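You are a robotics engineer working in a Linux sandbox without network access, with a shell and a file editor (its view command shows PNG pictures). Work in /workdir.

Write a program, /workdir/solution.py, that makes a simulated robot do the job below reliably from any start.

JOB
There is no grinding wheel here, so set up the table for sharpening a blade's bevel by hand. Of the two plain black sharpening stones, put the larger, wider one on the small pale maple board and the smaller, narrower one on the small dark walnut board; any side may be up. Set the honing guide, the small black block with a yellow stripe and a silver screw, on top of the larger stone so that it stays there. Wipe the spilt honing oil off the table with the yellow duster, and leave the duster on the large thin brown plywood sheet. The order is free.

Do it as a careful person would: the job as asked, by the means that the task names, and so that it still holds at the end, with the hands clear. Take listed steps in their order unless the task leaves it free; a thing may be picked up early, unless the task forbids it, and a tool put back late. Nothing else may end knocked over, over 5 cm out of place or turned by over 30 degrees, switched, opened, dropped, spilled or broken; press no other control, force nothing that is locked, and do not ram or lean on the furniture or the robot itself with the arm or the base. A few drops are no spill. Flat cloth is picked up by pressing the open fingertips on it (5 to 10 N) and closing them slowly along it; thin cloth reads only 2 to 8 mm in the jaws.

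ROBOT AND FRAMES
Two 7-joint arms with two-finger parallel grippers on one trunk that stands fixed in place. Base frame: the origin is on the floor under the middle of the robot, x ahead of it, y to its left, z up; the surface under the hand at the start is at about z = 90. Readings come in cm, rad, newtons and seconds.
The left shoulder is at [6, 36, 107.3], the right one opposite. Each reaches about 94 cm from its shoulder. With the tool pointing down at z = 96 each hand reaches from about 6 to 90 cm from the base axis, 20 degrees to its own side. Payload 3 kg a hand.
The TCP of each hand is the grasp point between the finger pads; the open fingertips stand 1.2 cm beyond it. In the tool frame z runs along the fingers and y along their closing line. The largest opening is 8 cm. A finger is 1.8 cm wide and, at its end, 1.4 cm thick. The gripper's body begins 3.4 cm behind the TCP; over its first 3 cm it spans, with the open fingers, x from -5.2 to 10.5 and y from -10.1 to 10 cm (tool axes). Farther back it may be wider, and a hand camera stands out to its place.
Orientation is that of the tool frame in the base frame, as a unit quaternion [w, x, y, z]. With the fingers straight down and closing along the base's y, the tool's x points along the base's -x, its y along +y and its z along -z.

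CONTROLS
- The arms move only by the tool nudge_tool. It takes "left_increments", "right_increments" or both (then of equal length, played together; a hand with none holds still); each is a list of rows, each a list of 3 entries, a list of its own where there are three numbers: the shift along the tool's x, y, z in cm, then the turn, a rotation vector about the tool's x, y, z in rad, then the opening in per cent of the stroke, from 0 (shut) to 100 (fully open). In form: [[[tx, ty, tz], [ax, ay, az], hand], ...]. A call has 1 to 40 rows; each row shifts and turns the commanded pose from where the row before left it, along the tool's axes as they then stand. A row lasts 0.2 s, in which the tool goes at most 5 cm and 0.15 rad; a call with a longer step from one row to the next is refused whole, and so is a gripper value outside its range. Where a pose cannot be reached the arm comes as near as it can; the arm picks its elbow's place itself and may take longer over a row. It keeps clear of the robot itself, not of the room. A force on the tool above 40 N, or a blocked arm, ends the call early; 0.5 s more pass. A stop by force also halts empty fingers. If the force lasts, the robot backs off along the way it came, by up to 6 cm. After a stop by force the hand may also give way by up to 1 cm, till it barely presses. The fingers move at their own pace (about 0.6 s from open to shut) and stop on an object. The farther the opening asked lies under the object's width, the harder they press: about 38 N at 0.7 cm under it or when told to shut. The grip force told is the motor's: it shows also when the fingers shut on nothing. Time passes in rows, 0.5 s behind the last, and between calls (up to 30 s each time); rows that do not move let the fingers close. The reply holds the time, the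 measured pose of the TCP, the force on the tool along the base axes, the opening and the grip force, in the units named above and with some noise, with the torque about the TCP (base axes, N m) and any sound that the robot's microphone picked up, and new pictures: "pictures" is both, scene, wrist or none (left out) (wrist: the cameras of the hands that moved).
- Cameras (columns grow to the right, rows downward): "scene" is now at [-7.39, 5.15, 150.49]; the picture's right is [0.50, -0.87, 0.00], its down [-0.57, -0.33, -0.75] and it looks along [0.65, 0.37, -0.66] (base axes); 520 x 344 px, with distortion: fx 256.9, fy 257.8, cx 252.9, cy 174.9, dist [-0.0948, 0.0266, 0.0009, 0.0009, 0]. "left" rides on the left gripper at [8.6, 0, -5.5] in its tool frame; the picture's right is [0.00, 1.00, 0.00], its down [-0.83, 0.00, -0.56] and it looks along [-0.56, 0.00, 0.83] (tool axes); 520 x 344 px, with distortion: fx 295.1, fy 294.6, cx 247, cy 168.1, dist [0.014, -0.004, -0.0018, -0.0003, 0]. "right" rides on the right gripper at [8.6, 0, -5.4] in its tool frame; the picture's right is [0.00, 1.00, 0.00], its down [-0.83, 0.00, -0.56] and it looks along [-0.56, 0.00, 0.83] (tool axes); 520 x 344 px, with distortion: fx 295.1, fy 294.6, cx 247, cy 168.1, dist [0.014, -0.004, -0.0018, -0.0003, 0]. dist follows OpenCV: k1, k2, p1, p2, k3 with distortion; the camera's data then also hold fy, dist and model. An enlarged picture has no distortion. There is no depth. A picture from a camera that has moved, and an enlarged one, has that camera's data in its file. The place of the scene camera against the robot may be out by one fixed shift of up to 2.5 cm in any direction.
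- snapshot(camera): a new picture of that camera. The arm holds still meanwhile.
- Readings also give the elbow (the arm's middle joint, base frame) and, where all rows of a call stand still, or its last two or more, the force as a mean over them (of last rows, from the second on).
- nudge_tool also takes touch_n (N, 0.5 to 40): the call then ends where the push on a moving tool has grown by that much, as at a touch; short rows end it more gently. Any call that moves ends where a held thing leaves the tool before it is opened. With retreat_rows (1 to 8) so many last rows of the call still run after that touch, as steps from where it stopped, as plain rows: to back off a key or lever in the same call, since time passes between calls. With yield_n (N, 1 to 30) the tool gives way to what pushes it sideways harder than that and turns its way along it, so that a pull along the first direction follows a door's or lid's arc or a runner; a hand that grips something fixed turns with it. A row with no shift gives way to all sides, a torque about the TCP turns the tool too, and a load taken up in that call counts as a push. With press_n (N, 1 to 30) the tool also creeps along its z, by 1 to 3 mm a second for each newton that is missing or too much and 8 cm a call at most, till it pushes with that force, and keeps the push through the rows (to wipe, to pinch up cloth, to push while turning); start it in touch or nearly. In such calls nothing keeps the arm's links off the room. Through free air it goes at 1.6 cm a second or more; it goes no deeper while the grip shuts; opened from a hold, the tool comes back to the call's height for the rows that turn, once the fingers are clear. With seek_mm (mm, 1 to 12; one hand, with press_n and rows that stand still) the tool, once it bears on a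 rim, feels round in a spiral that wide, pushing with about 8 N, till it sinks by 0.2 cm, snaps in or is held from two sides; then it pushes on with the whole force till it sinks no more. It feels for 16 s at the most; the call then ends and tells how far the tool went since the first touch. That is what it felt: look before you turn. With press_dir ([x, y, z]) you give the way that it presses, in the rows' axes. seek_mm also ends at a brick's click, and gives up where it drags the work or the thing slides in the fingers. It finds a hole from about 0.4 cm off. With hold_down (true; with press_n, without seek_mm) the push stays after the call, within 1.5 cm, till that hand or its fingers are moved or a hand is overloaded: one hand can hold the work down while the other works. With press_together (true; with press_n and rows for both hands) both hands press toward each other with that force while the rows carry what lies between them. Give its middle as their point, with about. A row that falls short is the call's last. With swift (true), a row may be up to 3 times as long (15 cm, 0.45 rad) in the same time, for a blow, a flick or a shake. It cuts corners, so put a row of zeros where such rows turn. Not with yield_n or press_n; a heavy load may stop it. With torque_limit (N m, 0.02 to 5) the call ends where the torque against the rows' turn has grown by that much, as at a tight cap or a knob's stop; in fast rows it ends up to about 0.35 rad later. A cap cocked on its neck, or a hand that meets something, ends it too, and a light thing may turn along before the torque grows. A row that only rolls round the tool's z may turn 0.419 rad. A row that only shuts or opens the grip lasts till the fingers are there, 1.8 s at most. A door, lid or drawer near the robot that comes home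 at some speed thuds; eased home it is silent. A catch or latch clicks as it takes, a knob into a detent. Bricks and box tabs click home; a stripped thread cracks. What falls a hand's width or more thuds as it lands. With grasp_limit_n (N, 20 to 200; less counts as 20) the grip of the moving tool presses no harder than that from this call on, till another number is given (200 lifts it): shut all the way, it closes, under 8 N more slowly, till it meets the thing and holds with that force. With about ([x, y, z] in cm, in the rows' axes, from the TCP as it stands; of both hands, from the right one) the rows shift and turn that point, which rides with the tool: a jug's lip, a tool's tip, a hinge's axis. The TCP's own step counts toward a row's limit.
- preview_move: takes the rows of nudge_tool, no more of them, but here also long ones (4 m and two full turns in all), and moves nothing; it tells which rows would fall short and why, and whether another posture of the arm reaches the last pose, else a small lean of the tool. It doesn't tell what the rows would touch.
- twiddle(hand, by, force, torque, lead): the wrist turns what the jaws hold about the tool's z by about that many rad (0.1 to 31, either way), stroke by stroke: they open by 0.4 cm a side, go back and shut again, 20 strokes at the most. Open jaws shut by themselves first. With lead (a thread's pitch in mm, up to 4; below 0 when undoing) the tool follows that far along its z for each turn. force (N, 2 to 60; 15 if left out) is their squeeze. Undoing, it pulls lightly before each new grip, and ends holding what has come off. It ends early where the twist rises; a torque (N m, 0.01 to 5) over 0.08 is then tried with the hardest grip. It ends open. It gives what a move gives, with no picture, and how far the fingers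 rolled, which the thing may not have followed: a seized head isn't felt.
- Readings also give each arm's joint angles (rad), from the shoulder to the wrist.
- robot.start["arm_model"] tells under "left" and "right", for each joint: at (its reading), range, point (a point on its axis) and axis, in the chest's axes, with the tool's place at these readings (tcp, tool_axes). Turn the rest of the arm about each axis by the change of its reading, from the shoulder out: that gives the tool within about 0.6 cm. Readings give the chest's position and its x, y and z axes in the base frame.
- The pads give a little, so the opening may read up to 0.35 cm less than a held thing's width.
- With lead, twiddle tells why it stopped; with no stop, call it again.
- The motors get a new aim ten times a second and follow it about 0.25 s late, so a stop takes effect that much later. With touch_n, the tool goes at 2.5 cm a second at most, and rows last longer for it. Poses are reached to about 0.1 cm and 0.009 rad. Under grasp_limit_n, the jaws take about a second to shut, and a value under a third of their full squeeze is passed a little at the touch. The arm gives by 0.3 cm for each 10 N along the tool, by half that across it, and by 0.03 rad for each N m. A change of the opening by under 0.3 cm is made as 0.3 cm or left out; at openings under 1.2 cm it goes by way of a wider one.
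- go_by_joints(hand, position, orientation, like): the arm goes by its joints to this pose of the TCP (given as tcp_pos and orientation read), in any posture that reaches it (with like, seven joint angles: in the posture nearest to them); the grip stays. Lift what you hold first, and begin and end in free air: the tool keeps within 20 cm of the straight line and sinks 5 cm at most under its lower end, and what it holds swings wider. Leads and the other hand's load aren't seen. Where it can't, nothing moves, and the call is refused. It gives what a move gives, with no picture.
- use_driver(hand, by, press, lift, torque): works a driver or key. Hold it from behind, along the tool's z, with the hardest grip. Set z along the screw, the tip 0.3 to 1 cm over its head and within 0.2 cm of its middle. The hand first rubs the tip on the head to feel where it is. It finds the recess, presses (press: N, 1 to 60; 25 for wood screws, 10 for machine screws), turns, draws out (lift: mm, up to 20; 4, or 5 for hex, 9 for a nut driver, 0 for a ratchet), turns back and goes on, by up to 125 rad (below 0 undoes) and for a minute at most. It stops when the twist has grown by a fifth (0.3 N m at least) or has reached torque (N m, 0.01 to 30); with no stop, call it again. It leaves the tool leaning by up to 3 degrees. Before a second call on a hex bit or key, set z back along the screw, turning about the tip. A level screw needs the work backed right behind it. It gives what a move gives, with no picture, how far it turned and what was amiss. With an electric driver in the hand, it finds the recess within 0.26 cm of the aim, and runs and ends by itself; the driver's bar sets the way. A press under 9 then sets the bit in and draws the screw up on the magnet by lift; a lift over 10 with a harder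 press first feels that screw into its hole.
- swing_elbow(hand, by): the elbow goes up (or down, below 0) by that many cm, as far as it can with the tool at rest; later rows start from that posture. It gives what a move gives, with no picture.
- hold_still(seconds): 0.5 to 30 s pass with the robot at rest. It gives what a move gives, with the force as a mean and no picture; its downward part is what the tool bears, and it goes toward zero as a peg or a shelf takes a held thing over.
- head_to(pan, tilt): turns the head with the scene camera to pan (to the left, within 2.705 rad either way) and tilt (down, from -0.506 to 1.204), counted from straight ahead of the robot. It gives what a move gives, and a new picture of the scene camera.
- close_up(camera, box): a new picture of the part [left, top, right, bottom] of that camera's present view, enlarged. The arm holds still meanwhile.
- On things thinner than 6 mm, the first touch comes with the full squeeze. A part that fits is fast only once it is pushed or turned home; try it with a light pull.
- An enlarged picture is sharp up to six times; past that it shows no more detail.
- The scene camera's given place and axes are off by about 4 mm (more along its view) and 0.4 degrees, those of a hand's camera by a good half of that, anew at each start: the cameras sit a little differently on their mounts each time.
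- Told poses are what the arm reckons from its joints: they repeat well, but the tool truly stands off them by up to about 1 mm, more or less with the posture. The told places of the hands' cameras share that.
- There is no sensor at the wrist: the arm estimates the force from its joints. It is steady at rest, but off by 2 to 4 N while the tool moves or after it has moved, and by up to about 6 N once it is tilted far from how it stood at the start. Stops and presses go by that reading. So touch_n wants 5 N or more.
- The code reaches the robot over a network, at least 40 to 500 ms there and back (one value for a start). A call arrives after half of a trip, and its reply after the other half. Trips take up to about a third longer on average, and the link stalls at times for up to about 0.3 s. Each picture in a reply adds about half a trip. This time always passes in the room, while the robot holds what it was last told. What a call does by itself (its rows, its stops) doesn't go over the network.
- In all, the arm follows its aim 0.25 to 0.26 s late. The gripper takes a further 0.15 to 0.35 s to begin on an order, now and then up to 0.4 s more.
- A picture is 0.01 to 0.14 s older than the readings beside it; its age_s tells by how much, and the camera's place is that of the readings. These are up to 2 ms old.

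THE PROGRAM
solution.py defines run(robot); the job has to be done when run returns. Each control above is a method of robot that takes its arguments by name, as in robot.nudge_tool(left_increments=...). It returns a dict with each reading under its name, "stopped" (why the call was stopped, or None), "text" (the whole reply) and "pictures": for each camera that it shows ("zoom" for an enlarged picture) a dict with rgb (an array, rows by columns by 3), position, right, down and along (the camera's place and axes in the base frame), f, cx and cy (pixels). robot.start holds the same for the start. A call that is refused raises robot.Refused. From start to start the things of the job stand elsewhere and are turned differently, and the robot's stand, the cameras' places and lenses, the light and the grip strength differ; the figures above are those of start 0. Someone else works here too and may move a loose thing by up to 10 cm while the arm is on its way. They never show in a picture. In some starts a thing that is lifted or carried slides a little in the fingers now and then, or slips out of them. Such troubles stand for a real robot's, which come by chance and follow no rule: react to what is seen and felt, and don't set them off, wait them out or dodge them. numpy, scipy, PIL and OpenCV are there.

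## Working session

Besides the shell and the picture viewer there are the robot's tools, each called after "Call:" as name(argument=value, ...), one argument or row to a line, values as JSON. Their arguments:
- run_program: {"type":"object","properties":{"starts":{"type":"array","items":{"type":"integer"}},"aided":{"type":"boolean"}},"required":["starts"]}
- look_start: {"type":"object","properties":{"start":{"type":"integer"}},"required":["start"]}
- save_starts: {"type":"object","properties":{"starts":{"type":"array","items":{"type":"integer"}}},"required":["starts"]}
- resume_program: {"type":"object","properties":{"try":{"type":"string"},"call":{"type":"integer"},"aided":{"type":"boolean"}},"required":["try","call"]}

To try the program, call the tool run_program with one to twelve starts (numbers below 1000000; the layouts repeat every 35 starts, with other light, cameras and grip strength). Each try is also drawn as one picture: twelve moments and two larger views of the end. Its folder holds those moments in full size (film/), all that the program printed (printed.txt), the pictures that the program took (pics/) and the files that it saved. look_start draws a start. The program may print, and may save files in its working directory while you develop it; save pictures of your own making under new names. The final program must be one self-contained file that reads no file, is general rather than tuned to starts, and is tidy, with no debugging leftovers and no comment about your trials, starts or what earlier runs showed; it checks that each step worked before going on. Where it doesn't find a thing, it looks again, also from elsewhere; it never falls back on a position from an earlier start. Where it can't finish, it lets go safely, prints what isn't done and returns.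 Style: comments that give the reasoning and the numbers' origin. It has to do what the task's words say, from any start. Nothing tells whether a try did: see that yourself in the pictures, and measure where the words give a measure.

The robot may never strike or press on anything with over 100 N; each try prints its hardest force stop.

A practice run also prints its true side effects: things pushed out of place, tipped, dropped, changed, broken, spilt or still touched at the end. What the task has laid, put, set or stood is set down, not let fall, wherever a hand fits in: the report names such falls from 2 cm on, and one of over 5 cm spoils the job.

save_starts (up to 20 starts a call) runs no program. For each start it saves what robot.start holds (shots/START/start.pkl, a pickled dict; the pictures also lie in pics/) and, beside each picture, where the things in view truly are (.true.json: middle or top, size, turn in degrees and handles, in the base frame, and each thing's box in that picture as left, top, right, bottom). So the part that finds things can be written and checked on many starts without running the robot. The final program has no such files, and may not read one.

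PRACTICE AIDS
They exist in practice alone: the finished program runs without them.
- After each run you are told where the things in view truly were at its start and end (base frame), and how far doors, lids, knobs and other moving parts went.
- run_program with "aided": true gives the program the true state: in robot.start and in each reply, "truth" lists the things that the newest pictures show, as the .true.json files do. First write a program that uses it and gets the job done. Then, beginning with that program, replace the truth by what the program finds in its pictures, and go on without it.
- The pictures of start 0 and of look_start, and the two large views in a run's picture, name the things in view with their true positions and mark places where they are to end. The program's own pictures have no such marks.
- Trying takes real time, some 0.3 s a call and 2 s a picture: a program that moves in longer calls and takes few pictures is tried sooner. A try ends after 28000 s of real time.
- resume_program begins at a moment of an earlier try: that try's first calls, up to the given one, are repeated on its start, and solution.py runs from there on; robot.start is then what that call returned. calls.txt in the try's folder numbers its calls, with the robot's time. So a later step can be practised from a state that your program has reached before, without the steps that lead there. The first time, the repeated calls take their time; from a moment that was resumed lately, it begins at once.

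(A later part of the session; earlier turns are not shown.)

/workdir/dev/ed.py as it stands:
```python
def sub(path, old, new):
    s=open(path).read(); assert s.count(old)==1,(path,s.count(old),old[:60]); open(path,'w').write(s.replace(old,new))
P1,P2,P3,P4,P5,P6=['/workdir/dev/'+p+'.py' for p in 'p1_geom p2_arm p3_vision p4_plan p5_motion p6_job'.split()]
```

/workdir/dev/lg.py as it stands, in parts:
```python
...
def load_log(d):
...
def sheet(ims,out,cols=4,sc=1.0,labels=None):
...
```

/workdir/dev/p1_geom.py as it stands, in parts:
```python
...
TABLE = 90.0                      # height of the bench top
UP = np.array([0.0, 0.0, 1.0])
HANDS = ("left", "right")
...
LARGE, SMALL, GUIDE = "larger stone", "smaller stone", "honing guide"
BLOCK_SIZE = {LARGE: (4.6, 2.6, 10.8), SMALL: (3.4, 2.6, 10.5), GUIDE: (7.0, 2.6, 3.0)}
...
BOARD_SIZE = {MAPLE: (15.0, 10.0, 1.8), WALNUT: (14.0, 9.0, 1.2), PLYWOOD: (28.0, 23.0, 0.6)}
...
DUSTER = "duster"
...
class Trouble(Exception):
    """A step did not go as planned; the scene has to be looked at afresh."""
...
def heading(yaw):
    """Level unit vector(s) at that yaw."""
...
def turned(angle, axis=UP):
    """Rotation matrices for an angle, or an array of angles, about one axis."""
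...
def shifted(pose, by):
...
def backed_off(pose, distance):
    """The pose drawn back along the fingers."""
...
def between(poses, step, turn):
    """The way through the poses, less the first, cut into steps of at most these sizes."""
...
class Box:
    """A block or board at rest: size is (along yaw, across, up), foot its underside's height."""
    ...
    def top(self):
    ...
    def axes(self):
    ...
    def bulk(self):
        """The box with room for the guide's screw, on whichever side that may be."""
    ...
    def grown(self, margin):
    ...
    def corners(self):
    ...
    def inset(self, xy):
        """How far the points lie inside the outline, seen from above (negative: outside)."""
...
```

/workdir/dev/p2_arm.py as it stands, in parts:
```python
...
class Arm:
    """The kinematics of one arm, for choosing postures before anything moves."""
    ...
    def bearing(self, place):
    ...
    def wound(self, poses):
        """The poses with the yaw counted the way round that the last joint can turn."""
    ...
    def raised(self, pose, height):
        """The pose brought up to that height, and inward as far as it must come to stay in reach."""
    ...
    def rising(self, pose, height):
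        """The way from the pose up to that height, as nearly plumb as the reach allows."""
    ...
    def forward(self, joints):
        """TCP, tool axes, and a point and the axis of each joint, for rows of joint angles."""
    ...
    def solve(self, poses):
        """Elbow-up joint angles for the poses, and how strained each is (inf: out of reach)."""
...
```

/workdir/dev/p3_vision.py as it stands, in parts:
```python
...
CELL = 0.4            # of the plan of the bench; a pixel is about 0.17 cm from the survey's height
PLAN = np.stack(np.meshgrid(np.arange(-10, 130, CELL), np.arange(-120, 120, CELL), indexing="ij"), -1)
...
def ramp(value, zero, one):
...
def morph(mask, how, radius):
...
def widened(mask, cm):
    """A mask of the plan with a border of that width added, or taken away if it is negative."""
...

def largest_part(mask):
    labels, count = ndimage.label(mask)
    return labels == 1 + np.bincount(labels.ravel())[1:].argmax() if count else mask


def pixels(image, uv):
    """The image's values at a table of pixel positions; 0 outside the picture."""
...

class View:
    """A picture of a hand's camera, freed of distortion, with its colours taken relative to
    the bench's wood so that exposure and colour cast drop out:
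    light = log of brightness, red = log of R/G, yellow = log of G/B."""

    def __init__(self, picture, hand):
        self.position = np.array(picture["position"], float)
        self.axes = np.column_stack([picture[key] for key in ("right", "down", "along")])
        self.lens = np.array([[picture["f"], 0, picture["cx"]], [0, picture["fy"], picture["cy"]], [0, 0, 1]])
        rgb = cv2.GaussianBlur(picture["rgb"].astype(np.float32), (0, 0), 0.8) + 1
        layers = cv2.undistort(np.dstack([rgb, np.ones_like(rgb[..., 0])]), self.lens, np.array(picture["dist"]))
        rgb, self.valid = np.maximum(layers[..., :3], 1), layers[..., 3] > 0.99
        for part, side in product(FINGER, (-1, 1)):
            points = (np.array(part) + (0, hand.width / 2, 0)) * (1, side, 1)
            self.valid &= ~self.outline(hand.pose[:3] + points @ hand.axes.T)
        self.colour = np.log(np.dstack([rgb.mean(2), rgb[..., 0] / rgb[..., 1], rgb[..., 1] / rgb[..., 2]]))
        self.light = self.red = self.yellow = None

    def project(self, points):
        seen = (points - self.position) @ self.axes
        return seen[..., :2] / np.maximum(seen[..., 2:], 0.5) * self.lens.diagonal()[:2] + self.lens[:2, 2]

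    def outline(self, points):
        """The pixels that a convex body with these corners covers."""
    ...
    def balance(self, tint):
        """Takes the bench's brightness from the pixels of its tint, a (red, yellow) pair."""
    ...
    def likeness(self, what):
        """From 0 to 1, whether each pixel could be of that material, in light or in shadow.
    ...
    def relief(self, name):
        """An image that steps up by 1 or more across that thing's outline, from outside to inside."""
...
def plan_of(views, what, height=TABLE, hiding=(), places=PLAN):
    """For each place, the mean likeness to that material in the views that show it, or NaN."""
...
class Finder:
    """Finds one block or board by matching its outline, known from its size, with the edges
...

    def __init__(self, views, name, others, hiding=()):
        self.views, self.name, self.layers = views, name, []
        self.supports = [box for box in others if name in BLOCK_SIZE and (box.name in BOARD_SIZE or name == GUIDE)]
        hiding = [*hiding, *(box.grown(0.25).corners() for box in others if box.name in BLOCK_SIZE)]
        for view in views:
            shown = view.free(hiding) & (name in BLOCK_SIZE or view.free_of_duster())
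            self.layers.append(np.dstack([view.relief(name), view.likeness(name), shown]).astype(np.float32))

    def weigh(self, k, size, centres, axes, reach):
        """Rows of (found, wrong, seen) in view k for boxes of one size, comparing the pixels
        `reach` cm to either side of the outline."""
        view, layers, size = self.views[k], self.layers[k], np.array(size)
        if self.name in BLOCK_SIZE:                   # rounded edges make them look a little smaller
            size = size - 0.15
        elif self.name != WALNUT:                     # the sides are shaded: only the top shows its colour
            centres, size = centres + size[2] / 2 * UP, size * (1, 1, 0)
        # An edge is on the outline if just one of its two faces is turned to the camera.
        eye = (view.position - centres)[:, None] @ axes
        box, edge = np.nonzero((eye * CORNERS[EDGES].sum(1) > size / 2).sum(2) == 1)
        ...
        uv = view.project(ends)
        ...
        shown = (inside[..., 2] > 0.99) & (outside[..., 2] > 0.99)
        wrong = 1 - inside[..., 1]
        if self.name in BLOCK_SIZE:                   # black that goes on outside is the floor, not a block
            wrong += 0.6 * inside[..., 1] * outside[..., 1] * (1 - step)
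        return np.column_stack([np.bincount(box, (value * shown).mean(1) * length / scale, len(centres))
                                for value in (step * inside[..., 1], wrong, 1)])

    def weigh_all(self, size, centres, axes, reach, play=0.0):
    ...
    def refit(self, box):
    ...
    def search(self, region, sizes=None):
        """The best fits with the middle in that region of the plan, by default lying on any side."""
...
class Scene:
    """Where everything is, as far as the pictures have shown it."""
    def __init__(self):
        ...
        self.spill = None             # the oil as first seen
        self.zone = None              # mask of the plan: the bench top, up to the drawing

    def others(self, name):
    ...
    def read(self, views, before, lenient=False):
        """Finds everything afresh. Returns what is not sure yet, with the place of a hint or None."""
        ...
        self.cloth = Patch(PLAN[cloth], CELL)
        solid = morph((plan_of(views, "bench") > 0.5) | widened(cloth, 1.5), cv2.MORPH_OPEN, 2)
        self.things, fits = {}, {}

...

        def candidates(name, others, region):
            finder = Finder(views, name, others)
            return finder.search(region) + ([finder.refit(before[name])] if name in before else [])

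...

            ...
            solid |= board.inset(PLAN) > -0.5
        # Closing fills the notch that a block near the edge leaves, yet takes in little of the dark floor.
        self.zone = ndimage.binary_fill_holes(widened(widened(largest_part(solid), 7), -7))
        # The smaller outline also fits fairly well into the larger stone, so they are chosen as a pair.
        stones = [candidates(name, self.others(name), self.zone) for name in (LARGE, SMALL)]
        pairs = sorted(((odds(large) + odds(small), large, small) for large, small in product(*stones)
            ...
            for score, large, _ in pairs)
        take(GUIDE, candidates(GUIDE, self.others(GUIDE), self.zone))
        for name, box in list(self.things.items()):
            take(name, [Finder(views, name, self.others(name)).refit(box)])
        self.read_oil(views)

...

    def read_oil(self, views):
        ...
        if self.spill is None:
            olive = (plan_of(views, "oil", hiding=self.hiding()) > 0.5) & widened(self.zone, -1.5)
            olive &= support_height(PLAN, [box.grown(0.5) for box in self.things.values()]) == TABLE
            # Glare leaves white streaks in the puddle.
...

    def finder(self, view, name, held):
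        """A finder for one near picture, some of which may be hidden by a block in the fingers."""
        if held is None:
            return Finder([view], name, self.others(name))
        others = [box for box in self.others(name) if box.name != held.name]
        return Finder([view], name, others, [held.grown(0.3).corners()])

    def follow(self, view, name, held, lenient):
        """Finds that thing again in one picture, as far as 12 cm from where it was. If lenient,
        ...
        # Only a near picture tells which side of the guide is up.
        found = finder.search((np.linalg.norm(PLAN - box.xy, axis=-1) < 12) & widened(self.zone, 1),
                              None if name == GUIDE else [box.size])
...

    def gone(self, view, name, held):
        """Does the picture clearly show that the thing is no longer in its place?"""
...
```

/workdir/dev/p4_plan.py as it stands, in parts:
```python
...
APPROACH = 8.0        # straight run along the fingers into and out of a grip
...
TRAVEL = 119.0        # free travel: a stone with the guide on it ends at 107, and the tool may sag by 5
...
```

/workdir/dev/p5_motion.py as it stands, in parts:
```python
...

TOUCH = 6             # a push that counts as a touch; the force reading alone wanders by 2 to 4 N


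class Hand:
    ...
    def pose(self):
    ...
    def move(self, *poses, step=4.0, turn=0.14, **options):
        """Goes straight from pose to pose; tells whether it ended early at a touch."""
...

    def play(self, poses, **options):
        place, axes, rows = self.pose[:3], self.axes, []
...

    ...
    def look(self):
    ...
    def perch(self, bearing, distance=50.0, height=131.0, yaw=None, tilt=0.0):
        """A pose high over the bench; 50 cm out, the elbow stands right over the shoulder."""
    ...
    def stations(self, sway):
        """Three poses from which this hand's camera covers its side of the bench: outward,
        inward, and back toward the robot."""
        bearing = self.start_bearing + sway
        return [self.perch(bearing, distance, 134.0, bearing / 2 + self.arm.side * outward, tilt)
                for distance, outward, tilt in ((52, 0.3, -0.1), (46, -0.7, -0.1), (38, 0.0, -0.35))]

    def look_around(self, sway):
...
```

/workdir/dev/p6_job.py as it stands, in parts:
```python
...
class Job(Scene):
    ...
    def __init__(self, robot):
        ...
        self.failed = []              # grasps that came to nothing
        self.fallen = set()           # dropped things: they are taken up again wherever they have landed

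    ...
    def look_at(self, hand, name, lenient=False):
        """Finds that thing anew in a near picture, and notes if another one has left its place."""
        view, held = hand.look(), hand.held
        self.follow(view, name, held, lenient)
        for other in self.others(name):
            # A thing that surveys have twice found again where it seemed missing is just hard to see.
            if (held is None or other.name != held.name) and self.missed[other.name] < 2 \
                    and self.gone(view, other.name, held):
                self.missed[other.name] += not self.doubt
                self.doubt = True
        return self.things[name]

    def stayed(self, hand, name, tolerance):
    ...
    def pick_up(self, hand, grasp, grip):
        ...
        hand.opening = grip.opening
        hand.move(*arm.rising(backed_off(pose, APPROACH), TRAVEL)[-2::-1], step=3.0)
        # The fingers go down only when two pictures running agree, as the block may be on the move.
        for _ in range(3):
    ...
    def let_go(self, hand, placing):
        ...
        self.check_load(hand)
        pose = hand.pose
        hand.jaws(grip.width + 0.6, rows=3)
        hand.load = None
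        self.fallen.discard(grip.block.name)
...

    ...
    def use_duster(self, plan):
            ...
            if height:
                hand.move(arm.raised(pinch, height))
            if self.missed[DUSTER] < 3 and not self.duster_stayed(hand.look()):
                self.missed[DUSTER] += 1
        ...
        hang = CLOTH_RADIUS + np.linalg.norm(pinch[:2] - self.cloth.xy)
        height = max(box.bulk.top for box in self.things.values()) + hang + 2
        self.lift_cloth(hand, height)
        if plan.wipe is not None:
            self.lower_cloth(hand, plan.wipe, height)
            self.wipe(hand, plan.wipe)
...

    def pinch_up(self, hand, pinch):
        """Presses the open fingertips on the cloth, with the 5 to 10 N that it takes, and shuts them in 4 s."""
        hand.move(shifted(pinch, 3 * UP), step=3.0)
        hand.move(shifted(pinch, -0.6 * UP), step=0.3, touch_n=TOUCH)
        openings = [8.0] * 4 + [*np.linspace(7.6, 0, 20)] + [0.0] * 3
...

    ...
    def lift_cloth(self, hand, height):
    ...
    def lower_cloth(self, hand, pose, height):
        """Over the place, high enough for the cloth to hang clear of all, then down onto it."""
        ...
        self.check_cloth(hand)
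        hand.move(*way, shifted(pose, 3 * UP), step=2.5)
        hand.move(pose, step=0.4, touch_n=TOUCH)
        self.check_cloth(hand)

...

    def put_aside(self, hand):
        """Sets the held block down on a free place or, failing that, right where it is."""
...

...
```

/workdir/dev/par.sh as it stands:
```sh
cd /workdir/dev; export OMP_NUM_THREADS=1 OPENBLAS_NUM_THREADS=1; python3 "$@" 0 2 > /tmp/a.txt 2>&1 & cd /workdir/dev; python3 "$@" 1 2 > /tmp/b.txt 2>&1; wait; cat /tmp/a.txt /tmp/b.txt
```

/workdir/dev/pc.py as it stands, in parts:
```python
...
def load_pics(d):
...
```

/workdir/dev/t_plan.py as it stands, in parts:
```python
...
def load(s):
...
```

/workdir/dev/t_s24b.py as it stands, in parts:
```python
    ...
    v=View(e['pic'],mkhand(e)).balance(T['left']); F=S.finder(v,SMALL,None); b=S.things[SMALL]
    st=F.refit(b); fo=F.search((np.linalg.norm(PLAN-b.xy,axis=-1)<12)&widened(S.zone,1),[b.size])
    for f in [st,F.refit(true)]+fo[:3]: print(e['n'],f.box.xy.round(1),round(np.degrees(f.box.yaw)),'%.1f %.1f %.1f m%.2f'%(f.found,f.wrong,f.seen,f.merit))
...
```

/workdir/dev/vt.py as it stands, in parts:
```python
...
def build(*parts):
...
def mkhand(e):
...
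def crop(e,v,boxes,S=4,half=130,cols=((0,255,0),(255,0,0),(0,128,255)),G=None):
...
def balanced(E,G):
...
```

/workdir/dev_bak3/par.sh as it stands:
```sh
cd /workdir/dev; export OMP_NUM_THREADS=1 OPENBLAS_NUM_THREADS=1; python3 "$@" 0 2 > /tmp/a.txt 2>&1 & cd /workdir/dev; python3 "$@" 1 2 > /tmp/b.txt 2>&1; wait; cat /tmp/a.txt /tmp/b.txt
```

View /workdir/view/s24.png

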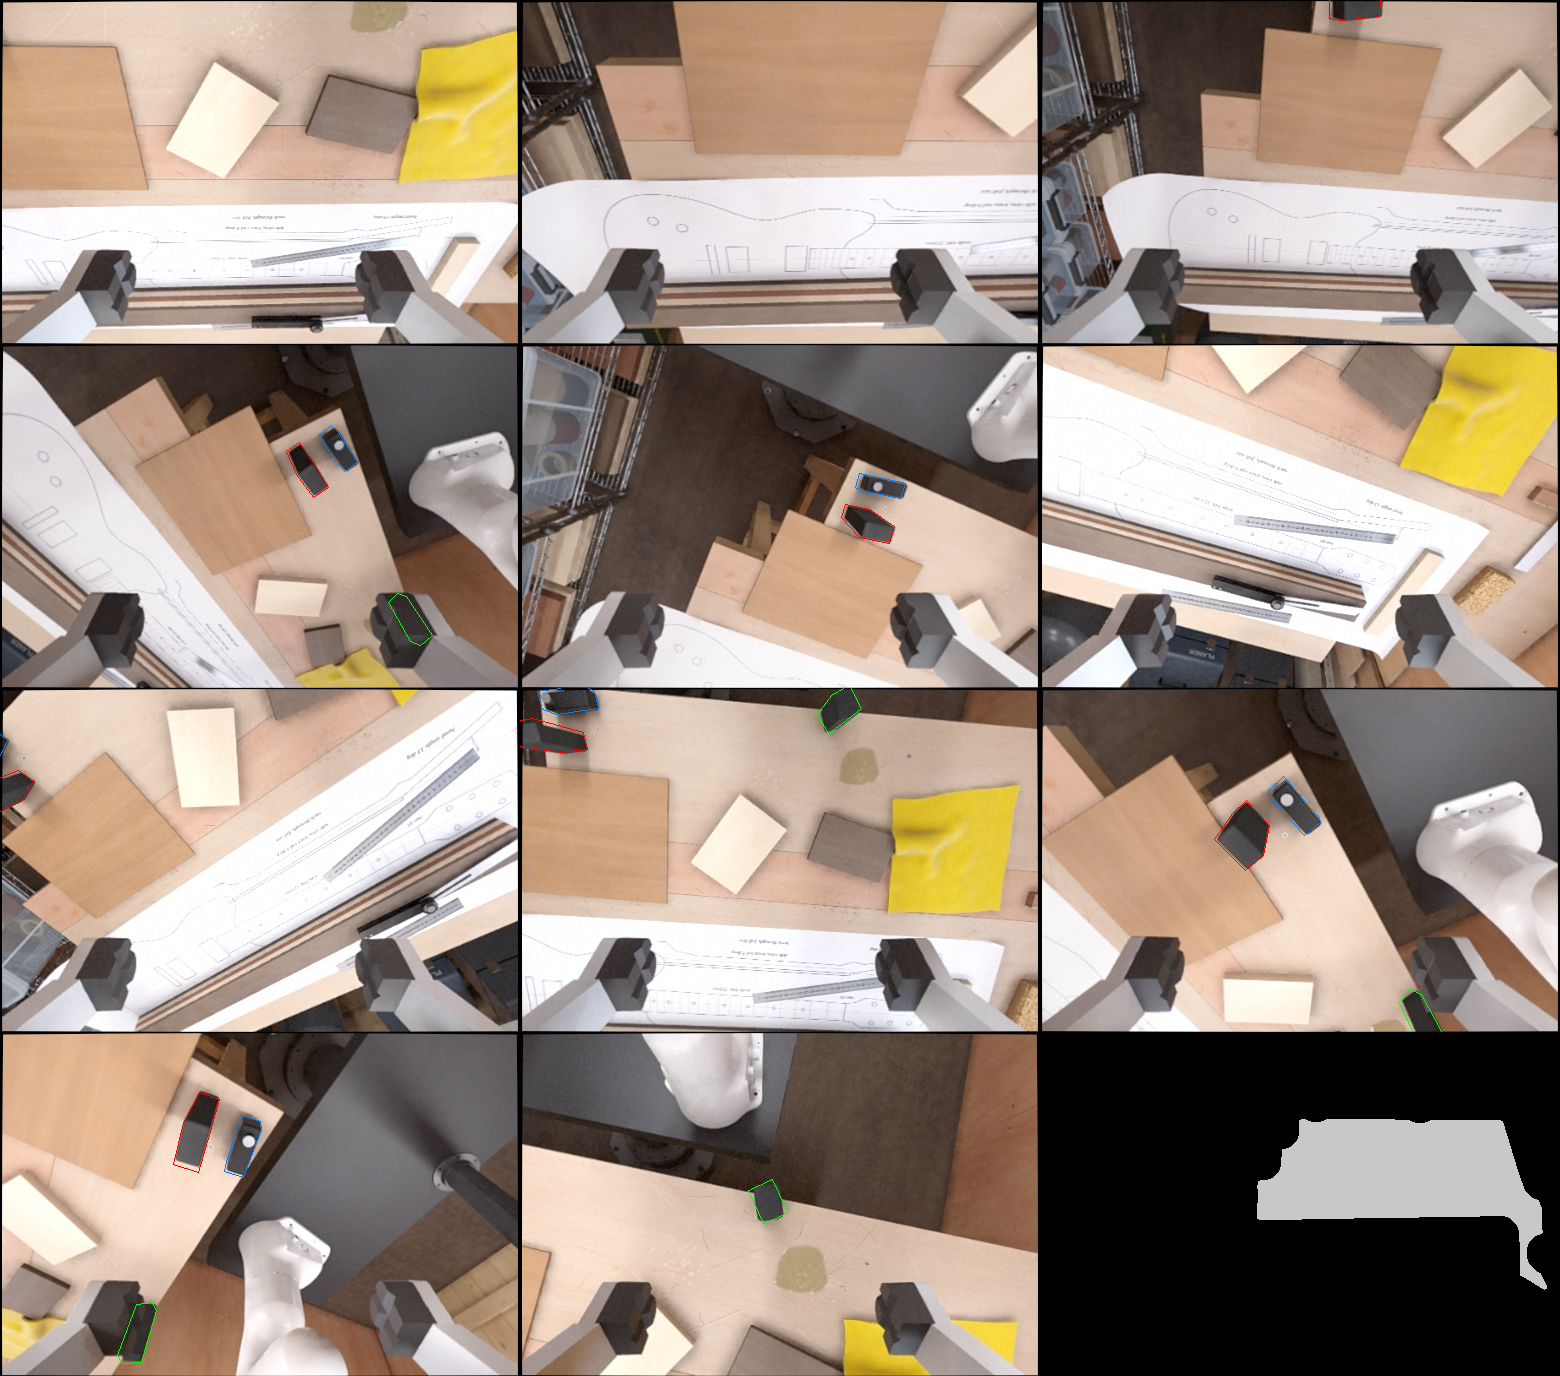

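```bash
cd /workdir/dev; cat > t_z.py <<'E'
"""bench masks with square closing"""
from pc import *
exec(build('p1_geom','p2_arm','p3_vision'))
ims=[];lab=[]
for d in sys.argv[1].split(','):
    L=load_pics(d)[:8] if d.startswith('012') else load_log(d)[1:9]
    V,T=balanced(L,globals())
    cloth = largest_part(morph(plan_of(V, DUSTER, TABLE + 1) > 0.5, cv2.MORPH_OPEN, 2))
    raw=plan_of(V, "bench") > 0.5
    solid = morph(raw | widened(cloth, 1.5), cv2.MORPH_OPEN, 2)
    S=Scene(); S.read(V,{})
    for n in BOARD_SIZE: solid|=S.things[n].inset(PLAN)>-.5
    im=np.dstack([S.zone*90+largest_part(solid)*110,S.zone*90+raw*110,S.zone*90+raw*110]).astype(np.uint8)
    for n in BLOCK_SIZE:
        c=(S.things[n].corners()[:,:2]-PLAN[0,0])/CELL
        cv2.polylines(im,[cv2.convexHull(c[:,::-1].astype(np.int32))],True,(0,255,0),1)
    ims.append(im[50:300,200:560]);lab.append(d)
sheet(ims,'z.png',cols=3,sc=1.4,labels=lab)
E
python3 t_z.py 012_start24,012_start25,012_start20,012_start22,007_start2,010_start12
```

```text
(no output)
```

View /workdir/view/z.png

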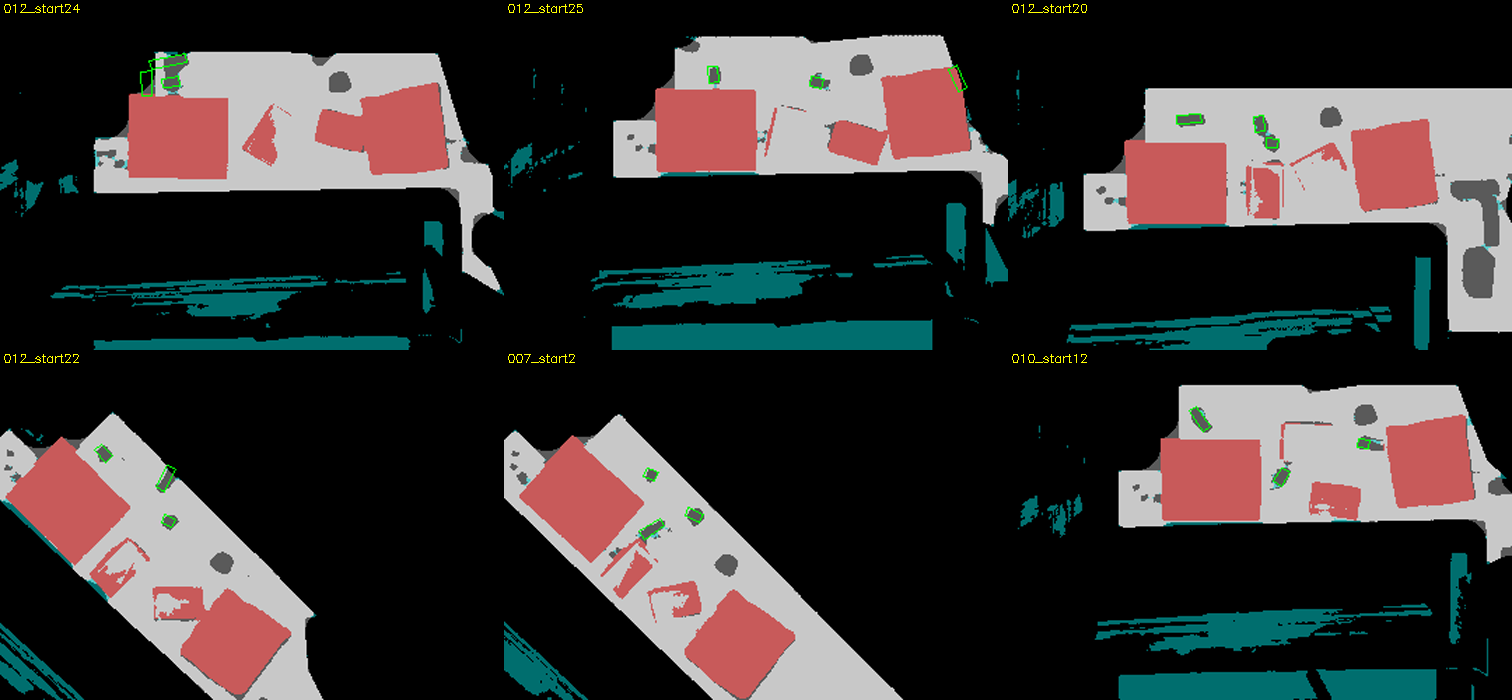

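```bash
cd /workdir/dev; cat > t_st.py <<'E'
from pc import *
exec(build('p1_geom','p2_arm'))
for k in (0,12,1,13):
    st=pickle.load(open(f'/workdir/shots/{k}/start.pkl','rb'))
    for h in HANDS:
        a=Arm(st,h); b=a.bearing(st[h+'_tcp_pos']); o=f'{k} {h} b{b:.2f} startelbow{np.round(st[h+"_elbow"]).tolist()}'
        for d,z,t in ((38,134,-.35),(30,134,-.3),(27,134,-.25),(27,128,-.25),(30,128,-.35)):
            p=a.wound([*(a.shoulder+d*heading(b))[:2],z,b/2,t]); J,c=a.solve(p); el=a.forward(J)[2][0,3]
            o+=f' | {c[0]:.1f} {el.round().astype(int).tolist()}'
        print(o)
E
python3 t_st.py
python3 - <<'E'
import glob,pickle,numpy as np
# rearmost elbows that have been used without contact
for h in ('left','right'):
    E=[]
    for f in glob.glob('/workdir/runs/01[01]_*/log.pkl'):
        E+=[e['reading'][h+'_elbow'] for e in pickle.load(open(f,'rb')) if h+'_elbow' in e['reading']]
    E=np.array(E); print(h,E[np.argsort(E[:,0])[:60:10]].round().tolist())
E
sh par.sh fake2.py "range(20)" | cut -c1-220
```

```text
0 left b0.17 startelbow[-12.0, 36.0, 134.0] | 0.0 [7, 36, 140] | 0.0 [-1, 35, 139] | 0.0 [-5, 34, 138] | 0.0 [-7, 34, 137] | 0.0 [-3, 35, 139]
0 right b0.71 startelbow[12.0, -31.0, 139.0] | 0.0 [7, -36, 140] | 0.4 [0, -41, 139] | 0.8 [-3, -43, 138] | inf [-5, -44, 137] | 0.5 [-1, -41, 139]
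12 left b0.31 startelbow[-8.0, 35.0, 137.0] | 0.0 [7, 36, 140] | 0.0 [-1, 34, 139] | 0.0 [-5, 33, 138] | 0.0 [-7, 32, 137] | 0.0 [-2, 34, 139]
12 right b0.89 startelbow[11.0, -30.0, 139.0] | 0.0 [6, -36, 140] | 0.6 [0, -42, 139] | inf [-2, -44, 138] | inf [-4, -46, 137] | 0.8 [-1, -43, 139]
1 left b-0.26 startelbow[2.0, 35.0, 140.0] | 0.0 [7, 36, 140] | 0.0 [-1, 38, 139] | 0.0 [-5, 39, 138] | 0.0 [-7, 39, 137] | 0.0 [-3, 38, 139]
1 right b0.41 startelbow[8.0, -34.0, 140.0] | 0.0 [7, -36, 140] | 0.0 [-1, -39, 139] | 0.2 [-5, -40, 138] | 0.4 [-7, -41, 137] | 0.0 [-2, -39, 139]
13 left b-0.29 startelbow[19.0, 32.0, 137.0] | 0.0 [7, 36, 140] | 0.0 [-1, 38, 139] | 0.0 [-5, 39, 138] | 0.1 [-7, 39, 137] | 0.0 [-2, 38, 139]
13 right b-0.07 startelbow[9.0, -36.0, 140.0] | 0.0 [7, -36, 140] | 0.0 [-2, -36, 139] | 0.0 [-5, -35, 138] | 0.0 [-7, -35, 137] | 0.0 [-3, -35, 139]
left [[-15.0, 32.0, 132.0], [-14.0, 31.0, 132.0], [-12.0, 28.0, 134.0], [-12.0, 28.0, 134.0], [-10.0, 28.0, 134.0], [-8.0, 35.0, 137.0]]
right [[-3.0, -36.0, 139.0], [4.0, -35.0, 140.0], [4.0, -35.0, 140.0], [5.0, -34.0, 140.0], [5.0, -34.0, 140.0], [5.0, -35.0, 140.0]]
0 ok t=201 cpu=21 l la home t-22 [65. 33.] | l sm home t-0 [63. 48.] | du l off 0.0 wipe lay0 t0 | l ho home t-0 [63. 33.]
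2 ok t=207 cpu=31 du l off 0.0 wipe lay0 t0 | l sm home t-22 [81.  9.] | l la home t-12 [72. -4.] | r ho home t-0 [72. -4.]
4 ok t=236 cpu=24 l la home t-31 [50. 43.] | du l off 0.0 wipe lay0 t0 | l sm home t-22 [50. 62.] | r ho park t-12 [36. 36.] | l ho home t-12 [49. 44.]
6 ok t=236 cpu=36 l sm park t-12 [57.  2.] | du l off 2.0 wipe lay0 t0 | l sm home t-31 [87.  9.] | l la home t-12 [72. -4.] | r ho home t-0 [72. -4.]
8 ok t=201 cpu=6 du l off 0.0 wipe lay0 t0 | l sm home t-31 [61. 50.] | l la home t-0 [57. 32.] | l ho home t-0 [57. 33.]
10 ok t=203 cpu=19 l sm home t22 [84.  8.] | du l off 0.0 wipe lay0 t0 | r la home t-12 [72. -3.] | r ho home t-12 [72. -3.]
12 ok t=200 cpu=19 l sm home t-12 [54. 53.] | du l off 0.0 wipe lay0 t0 | l la home t-22 [38. 45.] | l ho home t-22 [37. 45.]
14 ok t=231 cpu=29 l sm park t-0 [66.  9.] | du l off 4.0 wipe lay0 t0 | l sm home t-31 [88. 10.] | l la home t-22 [77.  0.] | l ho home t22 [77.  0.]
16 ok t=202 cpu=21 r la home t-0 [ 72. -25.] | du l off 6.0 wipe lay1 t-39 | r sm home t-22 [82. -6.] | r ho home t-0 [ 72. -25.]
18 ok t=203 cpu=7 du l off 0.0 wipe lay0 t0 | l sm home t-39 [49. 60.] | l la home t-31 [59. 38.] | l ho home t-31 [58. 38.]
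1 ok t=200 cpu=87 l la home t-12 [72. -4.] | l sm home t-31 [86.  8.] | du l off 0.0 wipe lay0 t0 | r ho home t-0 [72. -4.]
3 ok t=205 cpu=18 du l off 6.0 wipe lay0 t0 | l sm home t31 [85. 10.] | r la home t-0 [69.  1.] | l ho home t-0 [69.  0.]
5 ok t=201 cpu=13 l la home t-0 [64.  3.] | du l off 0.0 wipe lay0 t0 | l sm home t-39 [88.  8.] | l ho home t-0 [64.  2.]
7 ok t=200 cpu=6 du l off 0.0 wipe lay0 t0 | l sm home t-22 [62. 46.] | l la home t-12 [65. 31.] | l ho home t-0 [64. 31.]
9 ok t=206 cpu=21 du l off 0.0 wipe lay0 t0 | l sm home t-22 [83.  6.] | r la home t-0 [72. -4.] | r ho home t-0 [73. -4.]
11 ok t=202 cpu=19 l sm home t-31 [85.  8.] | du l off 0.0 wipe lay0 t0 | l la home t-0 [66. -1.] | l ho home t-0 [66. -1.]
13 ok t=203 cpu=24 r la home t-0 [ 70. -24.] | du l off 6.0 wipe lay3 t-39 | r sm home t-22 [ 79. -11.] | r ho home t-0 [ 70. -24.]
15 ok t=202 cpu=21 du l off 0.0 wipe lay0 t0 | l sm home t-22 [84.  9.] | r la home t-0 [72. -4.] | r ho home t-0 [72. -4.]
17 ok t=201 cpu=15 du l off 0.0 wipe lay0 t0 | l sm home t-12 [78. 10.] | r la home t-0 [71. -8.] | r ho home t-0 [71. -8.]
19 ok t=252 cpu=15 du l off 6.0 wipe lay53 t0 | du r off 0.0  lay0 t0 | r sm home t-31 [83. -6.] | r la home t-31 [ 72. -26.] | r ho home t-0 [ 72. -25.]
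```

```bash
cd /workdir/dev; cat > /tmp/e1.py <<'E'
exec(open('/workdir/dev/ed.py').read())
# ---- vision
sub(P3,'''def largest_part(mask):''','''def squared(mask, side):
    """A mask of the plan with notches filled that are narrower than that. A square set along the
    mask's own edges does it, as a disc would also take in the floor in the inner corners."""
    along, across = np.gradient(ndimage.gaussian_filter(mask.astype(float), 3))
    yaw = np.angle(np.sum((along + 1j * across) ** 4)) / 4
    cells = np.stack(np.meshgrid(*[np.arange(-round(side / CELL), round(side / CELL) + 1)] * 2, indexing="ij"), -1)
    square = np.abs(cells @ turned(yaw)[:2, :2]).max(-1) * CELL <= side / 2
    return cv2.morphologyEx(mask.astype(np.uint8), cv2.MORPH_CLOSE, square.astype(np.uint8)) > 0


def largest_part(mask):''')
sub(P3,'''class View:
''','''def on_plan(image, xy):
    """The values that a map of the plan has at a table of places."""
    return pixels(image, (xy - PLAN[0, 0])[..., ::-1] / CELL)


class View:
''')
sub(P3,'''        self.light = self.red = self.yellow = None

''','''        self.light = self.red = self.yellow = None
        rows, columns = np.indices(self.valid.shape)
        rays = np.dstack([columns, rows, np.ones_like(rows)]) @ np.linalg.inv(self.lens).T @ self.axes.T
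        # Where each pixel's ray meets the level of the bench top.
        self.ground = (self.position + rays * (TABLE - self.position[2]) / np.minimum(rays[..., 2:], -0.05))[..., :2]

''')
sub(P3,'''    def __init__(self, views, name, others, hiding=()):
        self.views, self.name, self.layers = views, name, []
''','''    def __init__(self, views, name, others, footing, hiding=()):
        self.views, self.name, self.footing, self.layers = views, name, footing, []
''')
sub(P3,'''            self.layers.append(np.dstack([view.relief(name), view.likeness(name), shown]).astype(np.float32))
''','''            floor = on_plan(footing, view.ground) < 0.3
            self.layers.append(np.dstack([view.relief(name), view.likeness(name), shown, floor]).astype(np.float32))
''')
sub(P3,'''        wrong = 1 - inside[..., 1]
        if self.name in BLOCK_SIZE:                   # black that goes on outside is the floor, not a block
            wrong += 0.6 * inside[..., 1] * outside[..., 1] * (1 - step)
        return np.column_stack([np.bincount(box, (value * shown).mean(1) * length / scale, len(centres))
                                for value in (step * inside[..., 1], wrong, 1)])
''','''        wrong, seen = 1 - inside[..., 1], 1
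        if self.name in BLOCK_SIZE:
            # The floor is as dark as a block. So black that goes on outside speaks against a block,
            # unless that stands on the bench and is just seen against the floor.
            footing = on_plan(self.footing, centres[box, None, :2])
            merged = inside[..., 1] * outside[..., 1] * (1 - step)
            excused = merged * outside[..., 3] * ramp(footing, 0.0, 1.0)
            wrong, seen = wrong + 0.6 * (merged - excused) + ramp(footing, 0.0, -2.0), 1 - excused
        return np.column_stack([np.bincount(box, (value * shown).mean(1) * length / scale, len(centres))
                                for value in (step * inside[..., 1], wrong, seen)])
''')
sub(P3,'''        self.zone = None              # mask of the plan: the bench top, up to the drawing
''','''        # For each cell of the plan, how far it lies inside the bench top's outline, up to the drawing.
        self.footing = np.zeros(PLAN.shape[:2], np.float32)
''')
sub(P3,'''        solid = morph((plan_of(views, "bench") > 0.5) | widened(cloth, 1.5), cv2.MORPH_OPEN, 2)
''','''        wood = (plan_of(views, "bench") > 0.5) | widened(cloth, 1.5)
        solid = morph(wood, cv2.MORPH_OPEN, 2)
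''')
sub(P3,'''            finder = Finder(views, name, others)
''','''            finder = Finder(views, name, others, self.footing)
''')
sub(P3,'''        # Closing fills the notch that a block near the edge leaves, yet takes in little of the dark floor.
        self.zone = ndimage.binary_fill_holes(widened(widened(largest_part(solid), 7), -7))
''','''        # A block at the edge leaves a notch, up to 11 cm wide, and maybe only slivers of wood beside it.
        solid = largest_part(solid)
        zone = ndimage.binary_fill_holes(squared(solid | wood & widened(solid, 2.5), 13.0))
        inward, outward = (ndimage.distance_transform_edt(mask) * CELL for mask in (zone, ~zone))
        self.footing = (inward - outward).astype(np.float32)
''')
sub(P3,'''candidates(name, self.others(name), self.zone) for name in (LARGE, SMALL)]''','''candidates(name, self.others(name), zone) for name in (LARGE, SMALL)]''')
sub(P3,'''candidates(GUIDE, self.others(GUIDE), self.zone))''','''candidates(GUIDE, self.others(GUIDE), zone))''')
sub(P3,'''[Finder(views, name, self.others(name)).refit(box)])''','''[Finder(views, name, self.others(name), self.footing).refit(box)])''')
sub(P3,''' & widened(self.zone, -1.5)
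''',''' & (self.footing > 1.5)
''')
sub(P3,'''        if held is None:
            return Finder([view], name, self.others(name))
        others = [box for box in self.others(name) if box.name != held.name]
        return Finder([view], name, others, [held.grown(0.3).corners()])
''','''        if held is None:
            return Finder([view], name, self.others(name), self.footing)
        others = [box for box in self.others(name) if box.name != held.name]
        return Finder([view], name, others, self.footing, [held.grown(0.3).corners()])
''')
sub(P3,''' & widened(self.zone, 1),''',''' & (self.footing > 0),''')
# ---- motion
sub(P5,'''TOUCH = 6             # a push that counts as a touch; the force reading alone wanders by 2 to 4 N
''','''TOUCH = 6             # a push that counts as a touch; the force reading alone wanders by 2 to 4 N
BUMP = 12             # the push that ends a move through what should be free air
''')
sub(P5,'''    def play(self, poses, **options):''','''    def descend(self, *poses):
        """Goes down through the poses; feeling its way below 108, where it could meet a block."""
        way = between([self.pose, *poses], 3.0, 0.14)
        high = way[:, 2] > 108
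        if high.any():
            self.move(*way[high], step=3.1)
        if not high.all() and self.move(*way[~high], step=3.1, touch_n=BUMP):
            raise Trouble(f"the {self.name} hand met something on its way down")

    def play(self, poses, **options):''')
sub(P5,'''        """Three poses from which this hand's camera covers its side of the bench: outward,
        inward, and back toward the robot."""
        bearing = self.start_bearing + sway
        return [self.perch(bearing, distance, 134.0, bearing / 2 + self.arm.side * outward, tilt)
                for distance, outward, tilt in ((52, 0.3, -0.1), (46, -0.7, -0.1), (38, 0.0, -0.35))]
''','''        """Poses from which this hand's camera covers its side of the bench: outward, inward, back
        toward the robot and, if the elbow has room for it, from over the nearest that the edge can be."""
        bearing = self.start_bearing + sway
        *poses, nearest = (self.perch(bearing, distance, 134.0, bearing / 2 + self.arm.side * outward, tilt)
                           for distance, outward, tilt in ((52, 0.3, -0.1), (46, -0.7, -0.1), (38, 0, -0.35), (27, 0, -0.3)))
        return poses + [nearest] * bool(self.arm.solve(nearest)[1][0] < 0.15)
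''')
# ---- job
sub(P6,'''        """Finds that thing anew in a near picture, and notes if another one has left its place."""
        view, held = hand.look(), hand.held
        self.follow(view, name, held, lenient)
        for other in self.others(name):
            # A thing that surveys have twice found again where it seemed missing is just hard to see.
            if (held is None or other.name != held.name) and self.missed[other.name] < 2 \\
                    and self.gone(view, other.name, held):
                self.missed[other.name] += not self.doubt
                self.doubt = True
        return self.things[name]
''','''        """Finds that thing anew in a near picture. If it or another one seems to have left its place,
        one picture is not enough to go by, and a survey is called for."""
        view, held, known = hand.look(), hand.held, self.things[name]
        self.follow(view, name, held, lenient)
        moved = [name] * bool(np.linalg.norm(self.things[name].xy - known.xy) > 2.5)
        moved += [other.name for other in self.others(name)
                  if (held is None or other.name != held.name) and self.gone(view, other.name, held)]
        for suspect in moved:
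            # A thing that has twice been surveyed for that reason is just hard to see.
            if self.missed[suspect] < 2:
                self.missed[suspect] += not self.doubt
                self.doubt = True
        return self.things[name]
''')
sub(P6,'''        hand.move(*arm.rising(backed_off(pose, APPROACH), TRAVEL)[-2::-1], step=3.0)
''','''        hand.descend(*arm.rising(backed_off(pose, APPROACH), TRAVEL)[-2::-1])
''')
sub(P6,'''                hand.move(arm.raised(pinch, height))
''','''                hand.descend(arm.raised(pinch, height))
''')
sub(P6,'''        hand.move(shifted(pinch, 3 * UP), step=3.0)
''','''        hand.descend(shifted(pinch, 3 * UP))
''')
sub(P6,'''        hand.move(*way, shifted(pose, 3 * UP), step=2.5)
''','''        hand.descend(*way, shifted(pose, 3 * UP))
''')
sub(P6,'''        height = max(box.bulk.top for box in self.things.values()) + hang + 2
        self.lift_cloth(hand, height)
''','''        height = max(box.bulk.top for box in self.things.values()) + hang + 2
        self.way_back = shifted(pinch, 1.2 * UP), height
        self.lift_cloth(hand, height)
''')
sub(P6,'''        self.fallen = set() ''','''        self.way_back = None          # where the held duster came from, and the height for carrying it
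        self.fallen = set() ''')
sub(P6,'''                pose = hand.pose
                hand.move(shifted(pose, (TABLE + 5 - pose[2]) * UP), step=1.0, touch_n=TOUCH + 2)
''','''                self.take_back(hand)
''')
sub(P6,'''    def put_aside(self, hand):''','''    def take_back(self, hand):
        """Lowers the held duster where it lay before or, failing that, right where it is."""
        try:
            self.lift_cloth(hand, self.way_back[1])
            self.lower_cloth(hand, *self.way_back)
        except Trouble:
            hand.move(shifted(hand.pose, (TABLE + 5 - hand.pose[2]) * UP), step=1.0, touch_n=TOUCH + 2)

    def put_aside(self, hand):''')
E
python3 /tmp/e1.py; grep -n "zone" p*.py | grep -v "^p3_vision.py.*zone = " ; sed -i 's/S.zone/(S.footing>0)/g' t_z.py t_s24.py; sed -i 's/widened(S.zone,1)/(S.footing>0)/' t_s24b.py
python3 t_z.py 012_start24,012_start25,012_start20,012_start22,007_start2,010_start12; python3 t_s24b.py; python3 t_s24.py 012_start25;python3 t_s24.py 012_start24
```

```text
p3_vision.py:363:        inward, outward = (ndimage.distance_transform_edt(mask) * CELL for mask in (zone, ~zone))
p3_vision.py:366:        stones = [candidates(name, self.others(name), zone) for name in (LARGE, SMALL)]
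p3_vision.py:375:        take(GUIDE, candidates(GUIDE, self.others(GUIDE), zone))
26 [26.6 51. ] 203 8.3 0.0 8.3 m0.58
26 [26.6 50.9] 23 8.3 0.0 8.3 m0.58
26 [26.6 51. ] 22 8.3 0.0 8.3 m0.58
26 [26.5 51. ] 24 8.0 0.0 8.0 m0.57
26 [26.4 51. ] 199 8.0 0.0 8.0 m0.57
28 [26.5 51.1] 194 7.4 0.0 7.4 m0.55
28 [26.5 51.1] 14 7.3 0.0 7.3 m0.55
28 [26.5 51.1] 14 7.4 0.0 7.4 m0.55
28 [26.5 51. ] 23 7.3 0.0 7.3 m0.55
28 [26.5 51. ] 26 7.1 0.0 7.1 m0.54
[(0, 'l', [38.0, 43.0, 126.0]), (0, 'r', [40.0, 8.0, 124.0]), (6, 'l', [57.0, 47.0, 134.0]), (8, 'l', [51.0, 46.0, 134.0]), (11, 'l', [43.0, 44.0, 134.0]), (12, 'r', [38.0, 5.0, 134.0]), (14, 'r', [34.0, 0.0, 134.0]), (17, 'r', [30.0, -6.0, 134.0]), (21, 'l', [32.0, 90.0, 122.0]), (24, 'l', [37.0, 87.0, 122.0]), (31, 'r', [27.0, 12.0, 134.0]), (33, 'r', [25.0, 6.0, 134.0]), (35, 'r', [21.0, -1.0, 134.0]), (37, 'l', [53.0, 59.0, 134.0])]
8 unsure ['honing guide']
   maple board [48.5 40.4] (15.0, 10.0, 1.8) 90.0 0.98/302
   walnut board [50.5 60.7] (14.0, 9.0, 1.2) 90.0 0.92/205
   plywood sheet [47.  17.6] (28.0, 23.0, 0.6) 90.0 0.86/568
   larger stone [31.3 19.8] (4.6, 2.6, 10.8) 90.0 0.94/121
   smaller stone [33.6 49.4] (3.4, 2.6, 10.5) 90.0 0.92/69
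   honing guide [32.4 89.8] (3.0, 7.0, 2.6) 90.0 0.53/8
10 unsure ['honing guide']
   maple board [48.5 40.4] (15.0, 10.0, 1.8) 90.0 0.98/302
   walnut board [50.5 60.7] (14.0, 9.0, 1.2) 90.0 0.92/212
   plywood sheet [47.  17.6] (28.0, 23.0, 0.6) 90.0 0.86/568
   larger stone [31.3 19.8] (4.6, 2.6, 10.8) 90.0 0.94/121
   smaller stone [33.6 49.4] (3.4, 2.6, 10.5) 90.0 0.92/69
   honing guide [21. 14.] (3.0, 7.0, 2.6) 90.0 0.34/15
[(0, 'l', [38.0, 41.0, 124.0]), (0, 'r', [48.0, 7.0, 120.0]), (6, 'r', [43.0, 1.0, 134.0]), (8, 'r', [38.0, -3.0, 134.0]), (11, 'r', [33.0, -9.0, 134.0]), (12, 'l', [57.0, 44.0, 134.0]), (14, 'l', [51.0, 43.0, 134.0]), (17, 'l', [44.0, 42.0, 134.0]), (20, 'r', [28.0, 8.0, 122.0]), (22, 'r', [31.0, 3.0, 122.0]), (26, 'l', [32.0, 52.0, 119.0]), (28, 'l', [32.0, 53.0, 104.0]), (35, 'l', [47.0, 75.0, 119.0]), (37, 'l', [47.0, 75.0, 106.0])]
8 unsure ['smaller stone', 'honing guide']
   maple board [48.4 37.6] (15.0, 10.0, 1.8) 90.0 0.98/296
   walnut board [47.  56.7] (14.0, 9.0, 1.2) 90.0 0.85/138
   plywood sheet [49.  10.9] (28.0, 23.0, 0.6) 90.0 0.87/517
   larger stone [33.5  8.8] (4.6, 2.6, 10.8) 90.0 0.93/84
   smaller stone [27.5  8.2] (2.6, 10.5, 3.4) 90.0 0.51/49
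   honing guide [26.6 51. ] (2.6, 3.0, 7.0) 90.0 0.60/9
10 unsure []
   maple board [48.3 37.4] (15.0, 10.0, 1.8) 90.0 0.98/375
   walnut board [47.3 57.7] (14.0, 9.0, 1.2) 90.0 0.88/147
   plywood sheet [49.  10.7] (28.0, 23.0, 0.6) 90.0 0.86/610
   larger stone [33.5  8.7] (4.6, 2.6, 10.8) 90.0 0.95/127
   smaller stone [26.3 50.9] (3.4, 2.6, 10.5) 90.0 0.80/24
   honing guide [27.3  9.8] (7.0, 2.6, 3.0) 90.0 0.80/83
```

View /workdir/view/z.png

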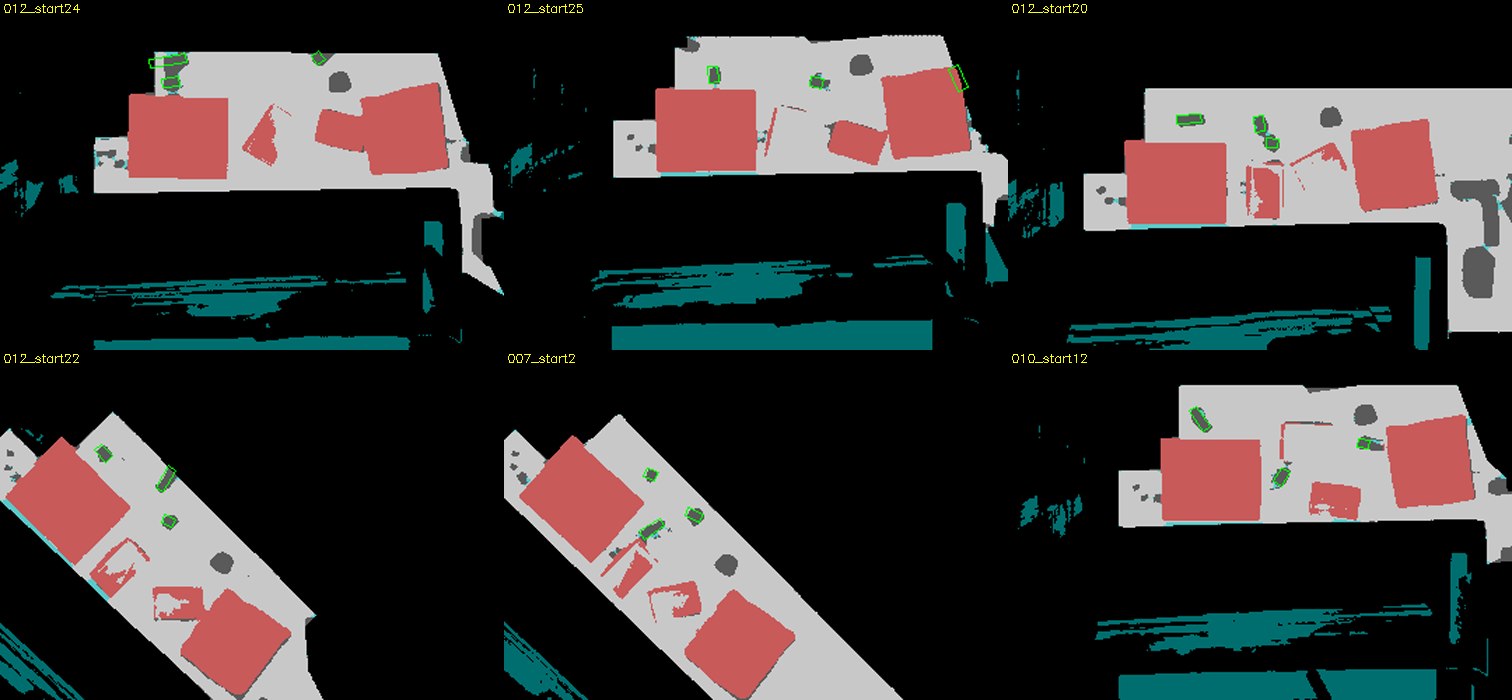

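```bash
cd /workdir/dev; cat > t_s25.py <<'E'
from pc import *
exec(build('p1_geom','p2_arm','p3_vision'))
L=load_pics('012_start25'); V,T=balanced(L[:8],globals()); S=Scene(); S.read(V,{})
ims=[];lab=[]
g=Box(GUIDE,BLOCK_SIZE[GUIDE],np.array([21.,12.]),np.radians(70),90.)
A=[View(e['pic'],mkhand(e)).balance(T[e['cam']]) for e in L]
F=Finder(A[:16],GUIDE,S.others(GUIDE),np.full_like(S.footing,.0))
fs=F.search(np.linalg.norm(PLAN-g.xy,axis=-1)<6,[BLOCK_SIZE[GUIDE]]); g=fs[0].box; print(g,fs[0].merit, on_plan(S.footing,g.xy[None,None]))
for e,v in zip(L,A):
    uv=v.project(g.centre)
    if 10<uv[0]<510 and 5<uv[1]<330 and len(ims)<12 and v.valid[int(uv[1]),int(uv[0])]:
        ims.append(crop(e,v,[g],S=3 if v.position[2]>120 else 1.5)); lab.append(e['n'])
sheet(ims,'s25.png',cols=6,labels=lab)
E
python3 t_s25.py
```

```text
Box(name='honing guide', size=(7.0, 2.6, 3.0), xy=array([22.084, 11.2  ]), yaw=np.float64(1.1068529244234304), foot=np.float64(90.0)) 0.39543829713921336 [[-1.2]]
```

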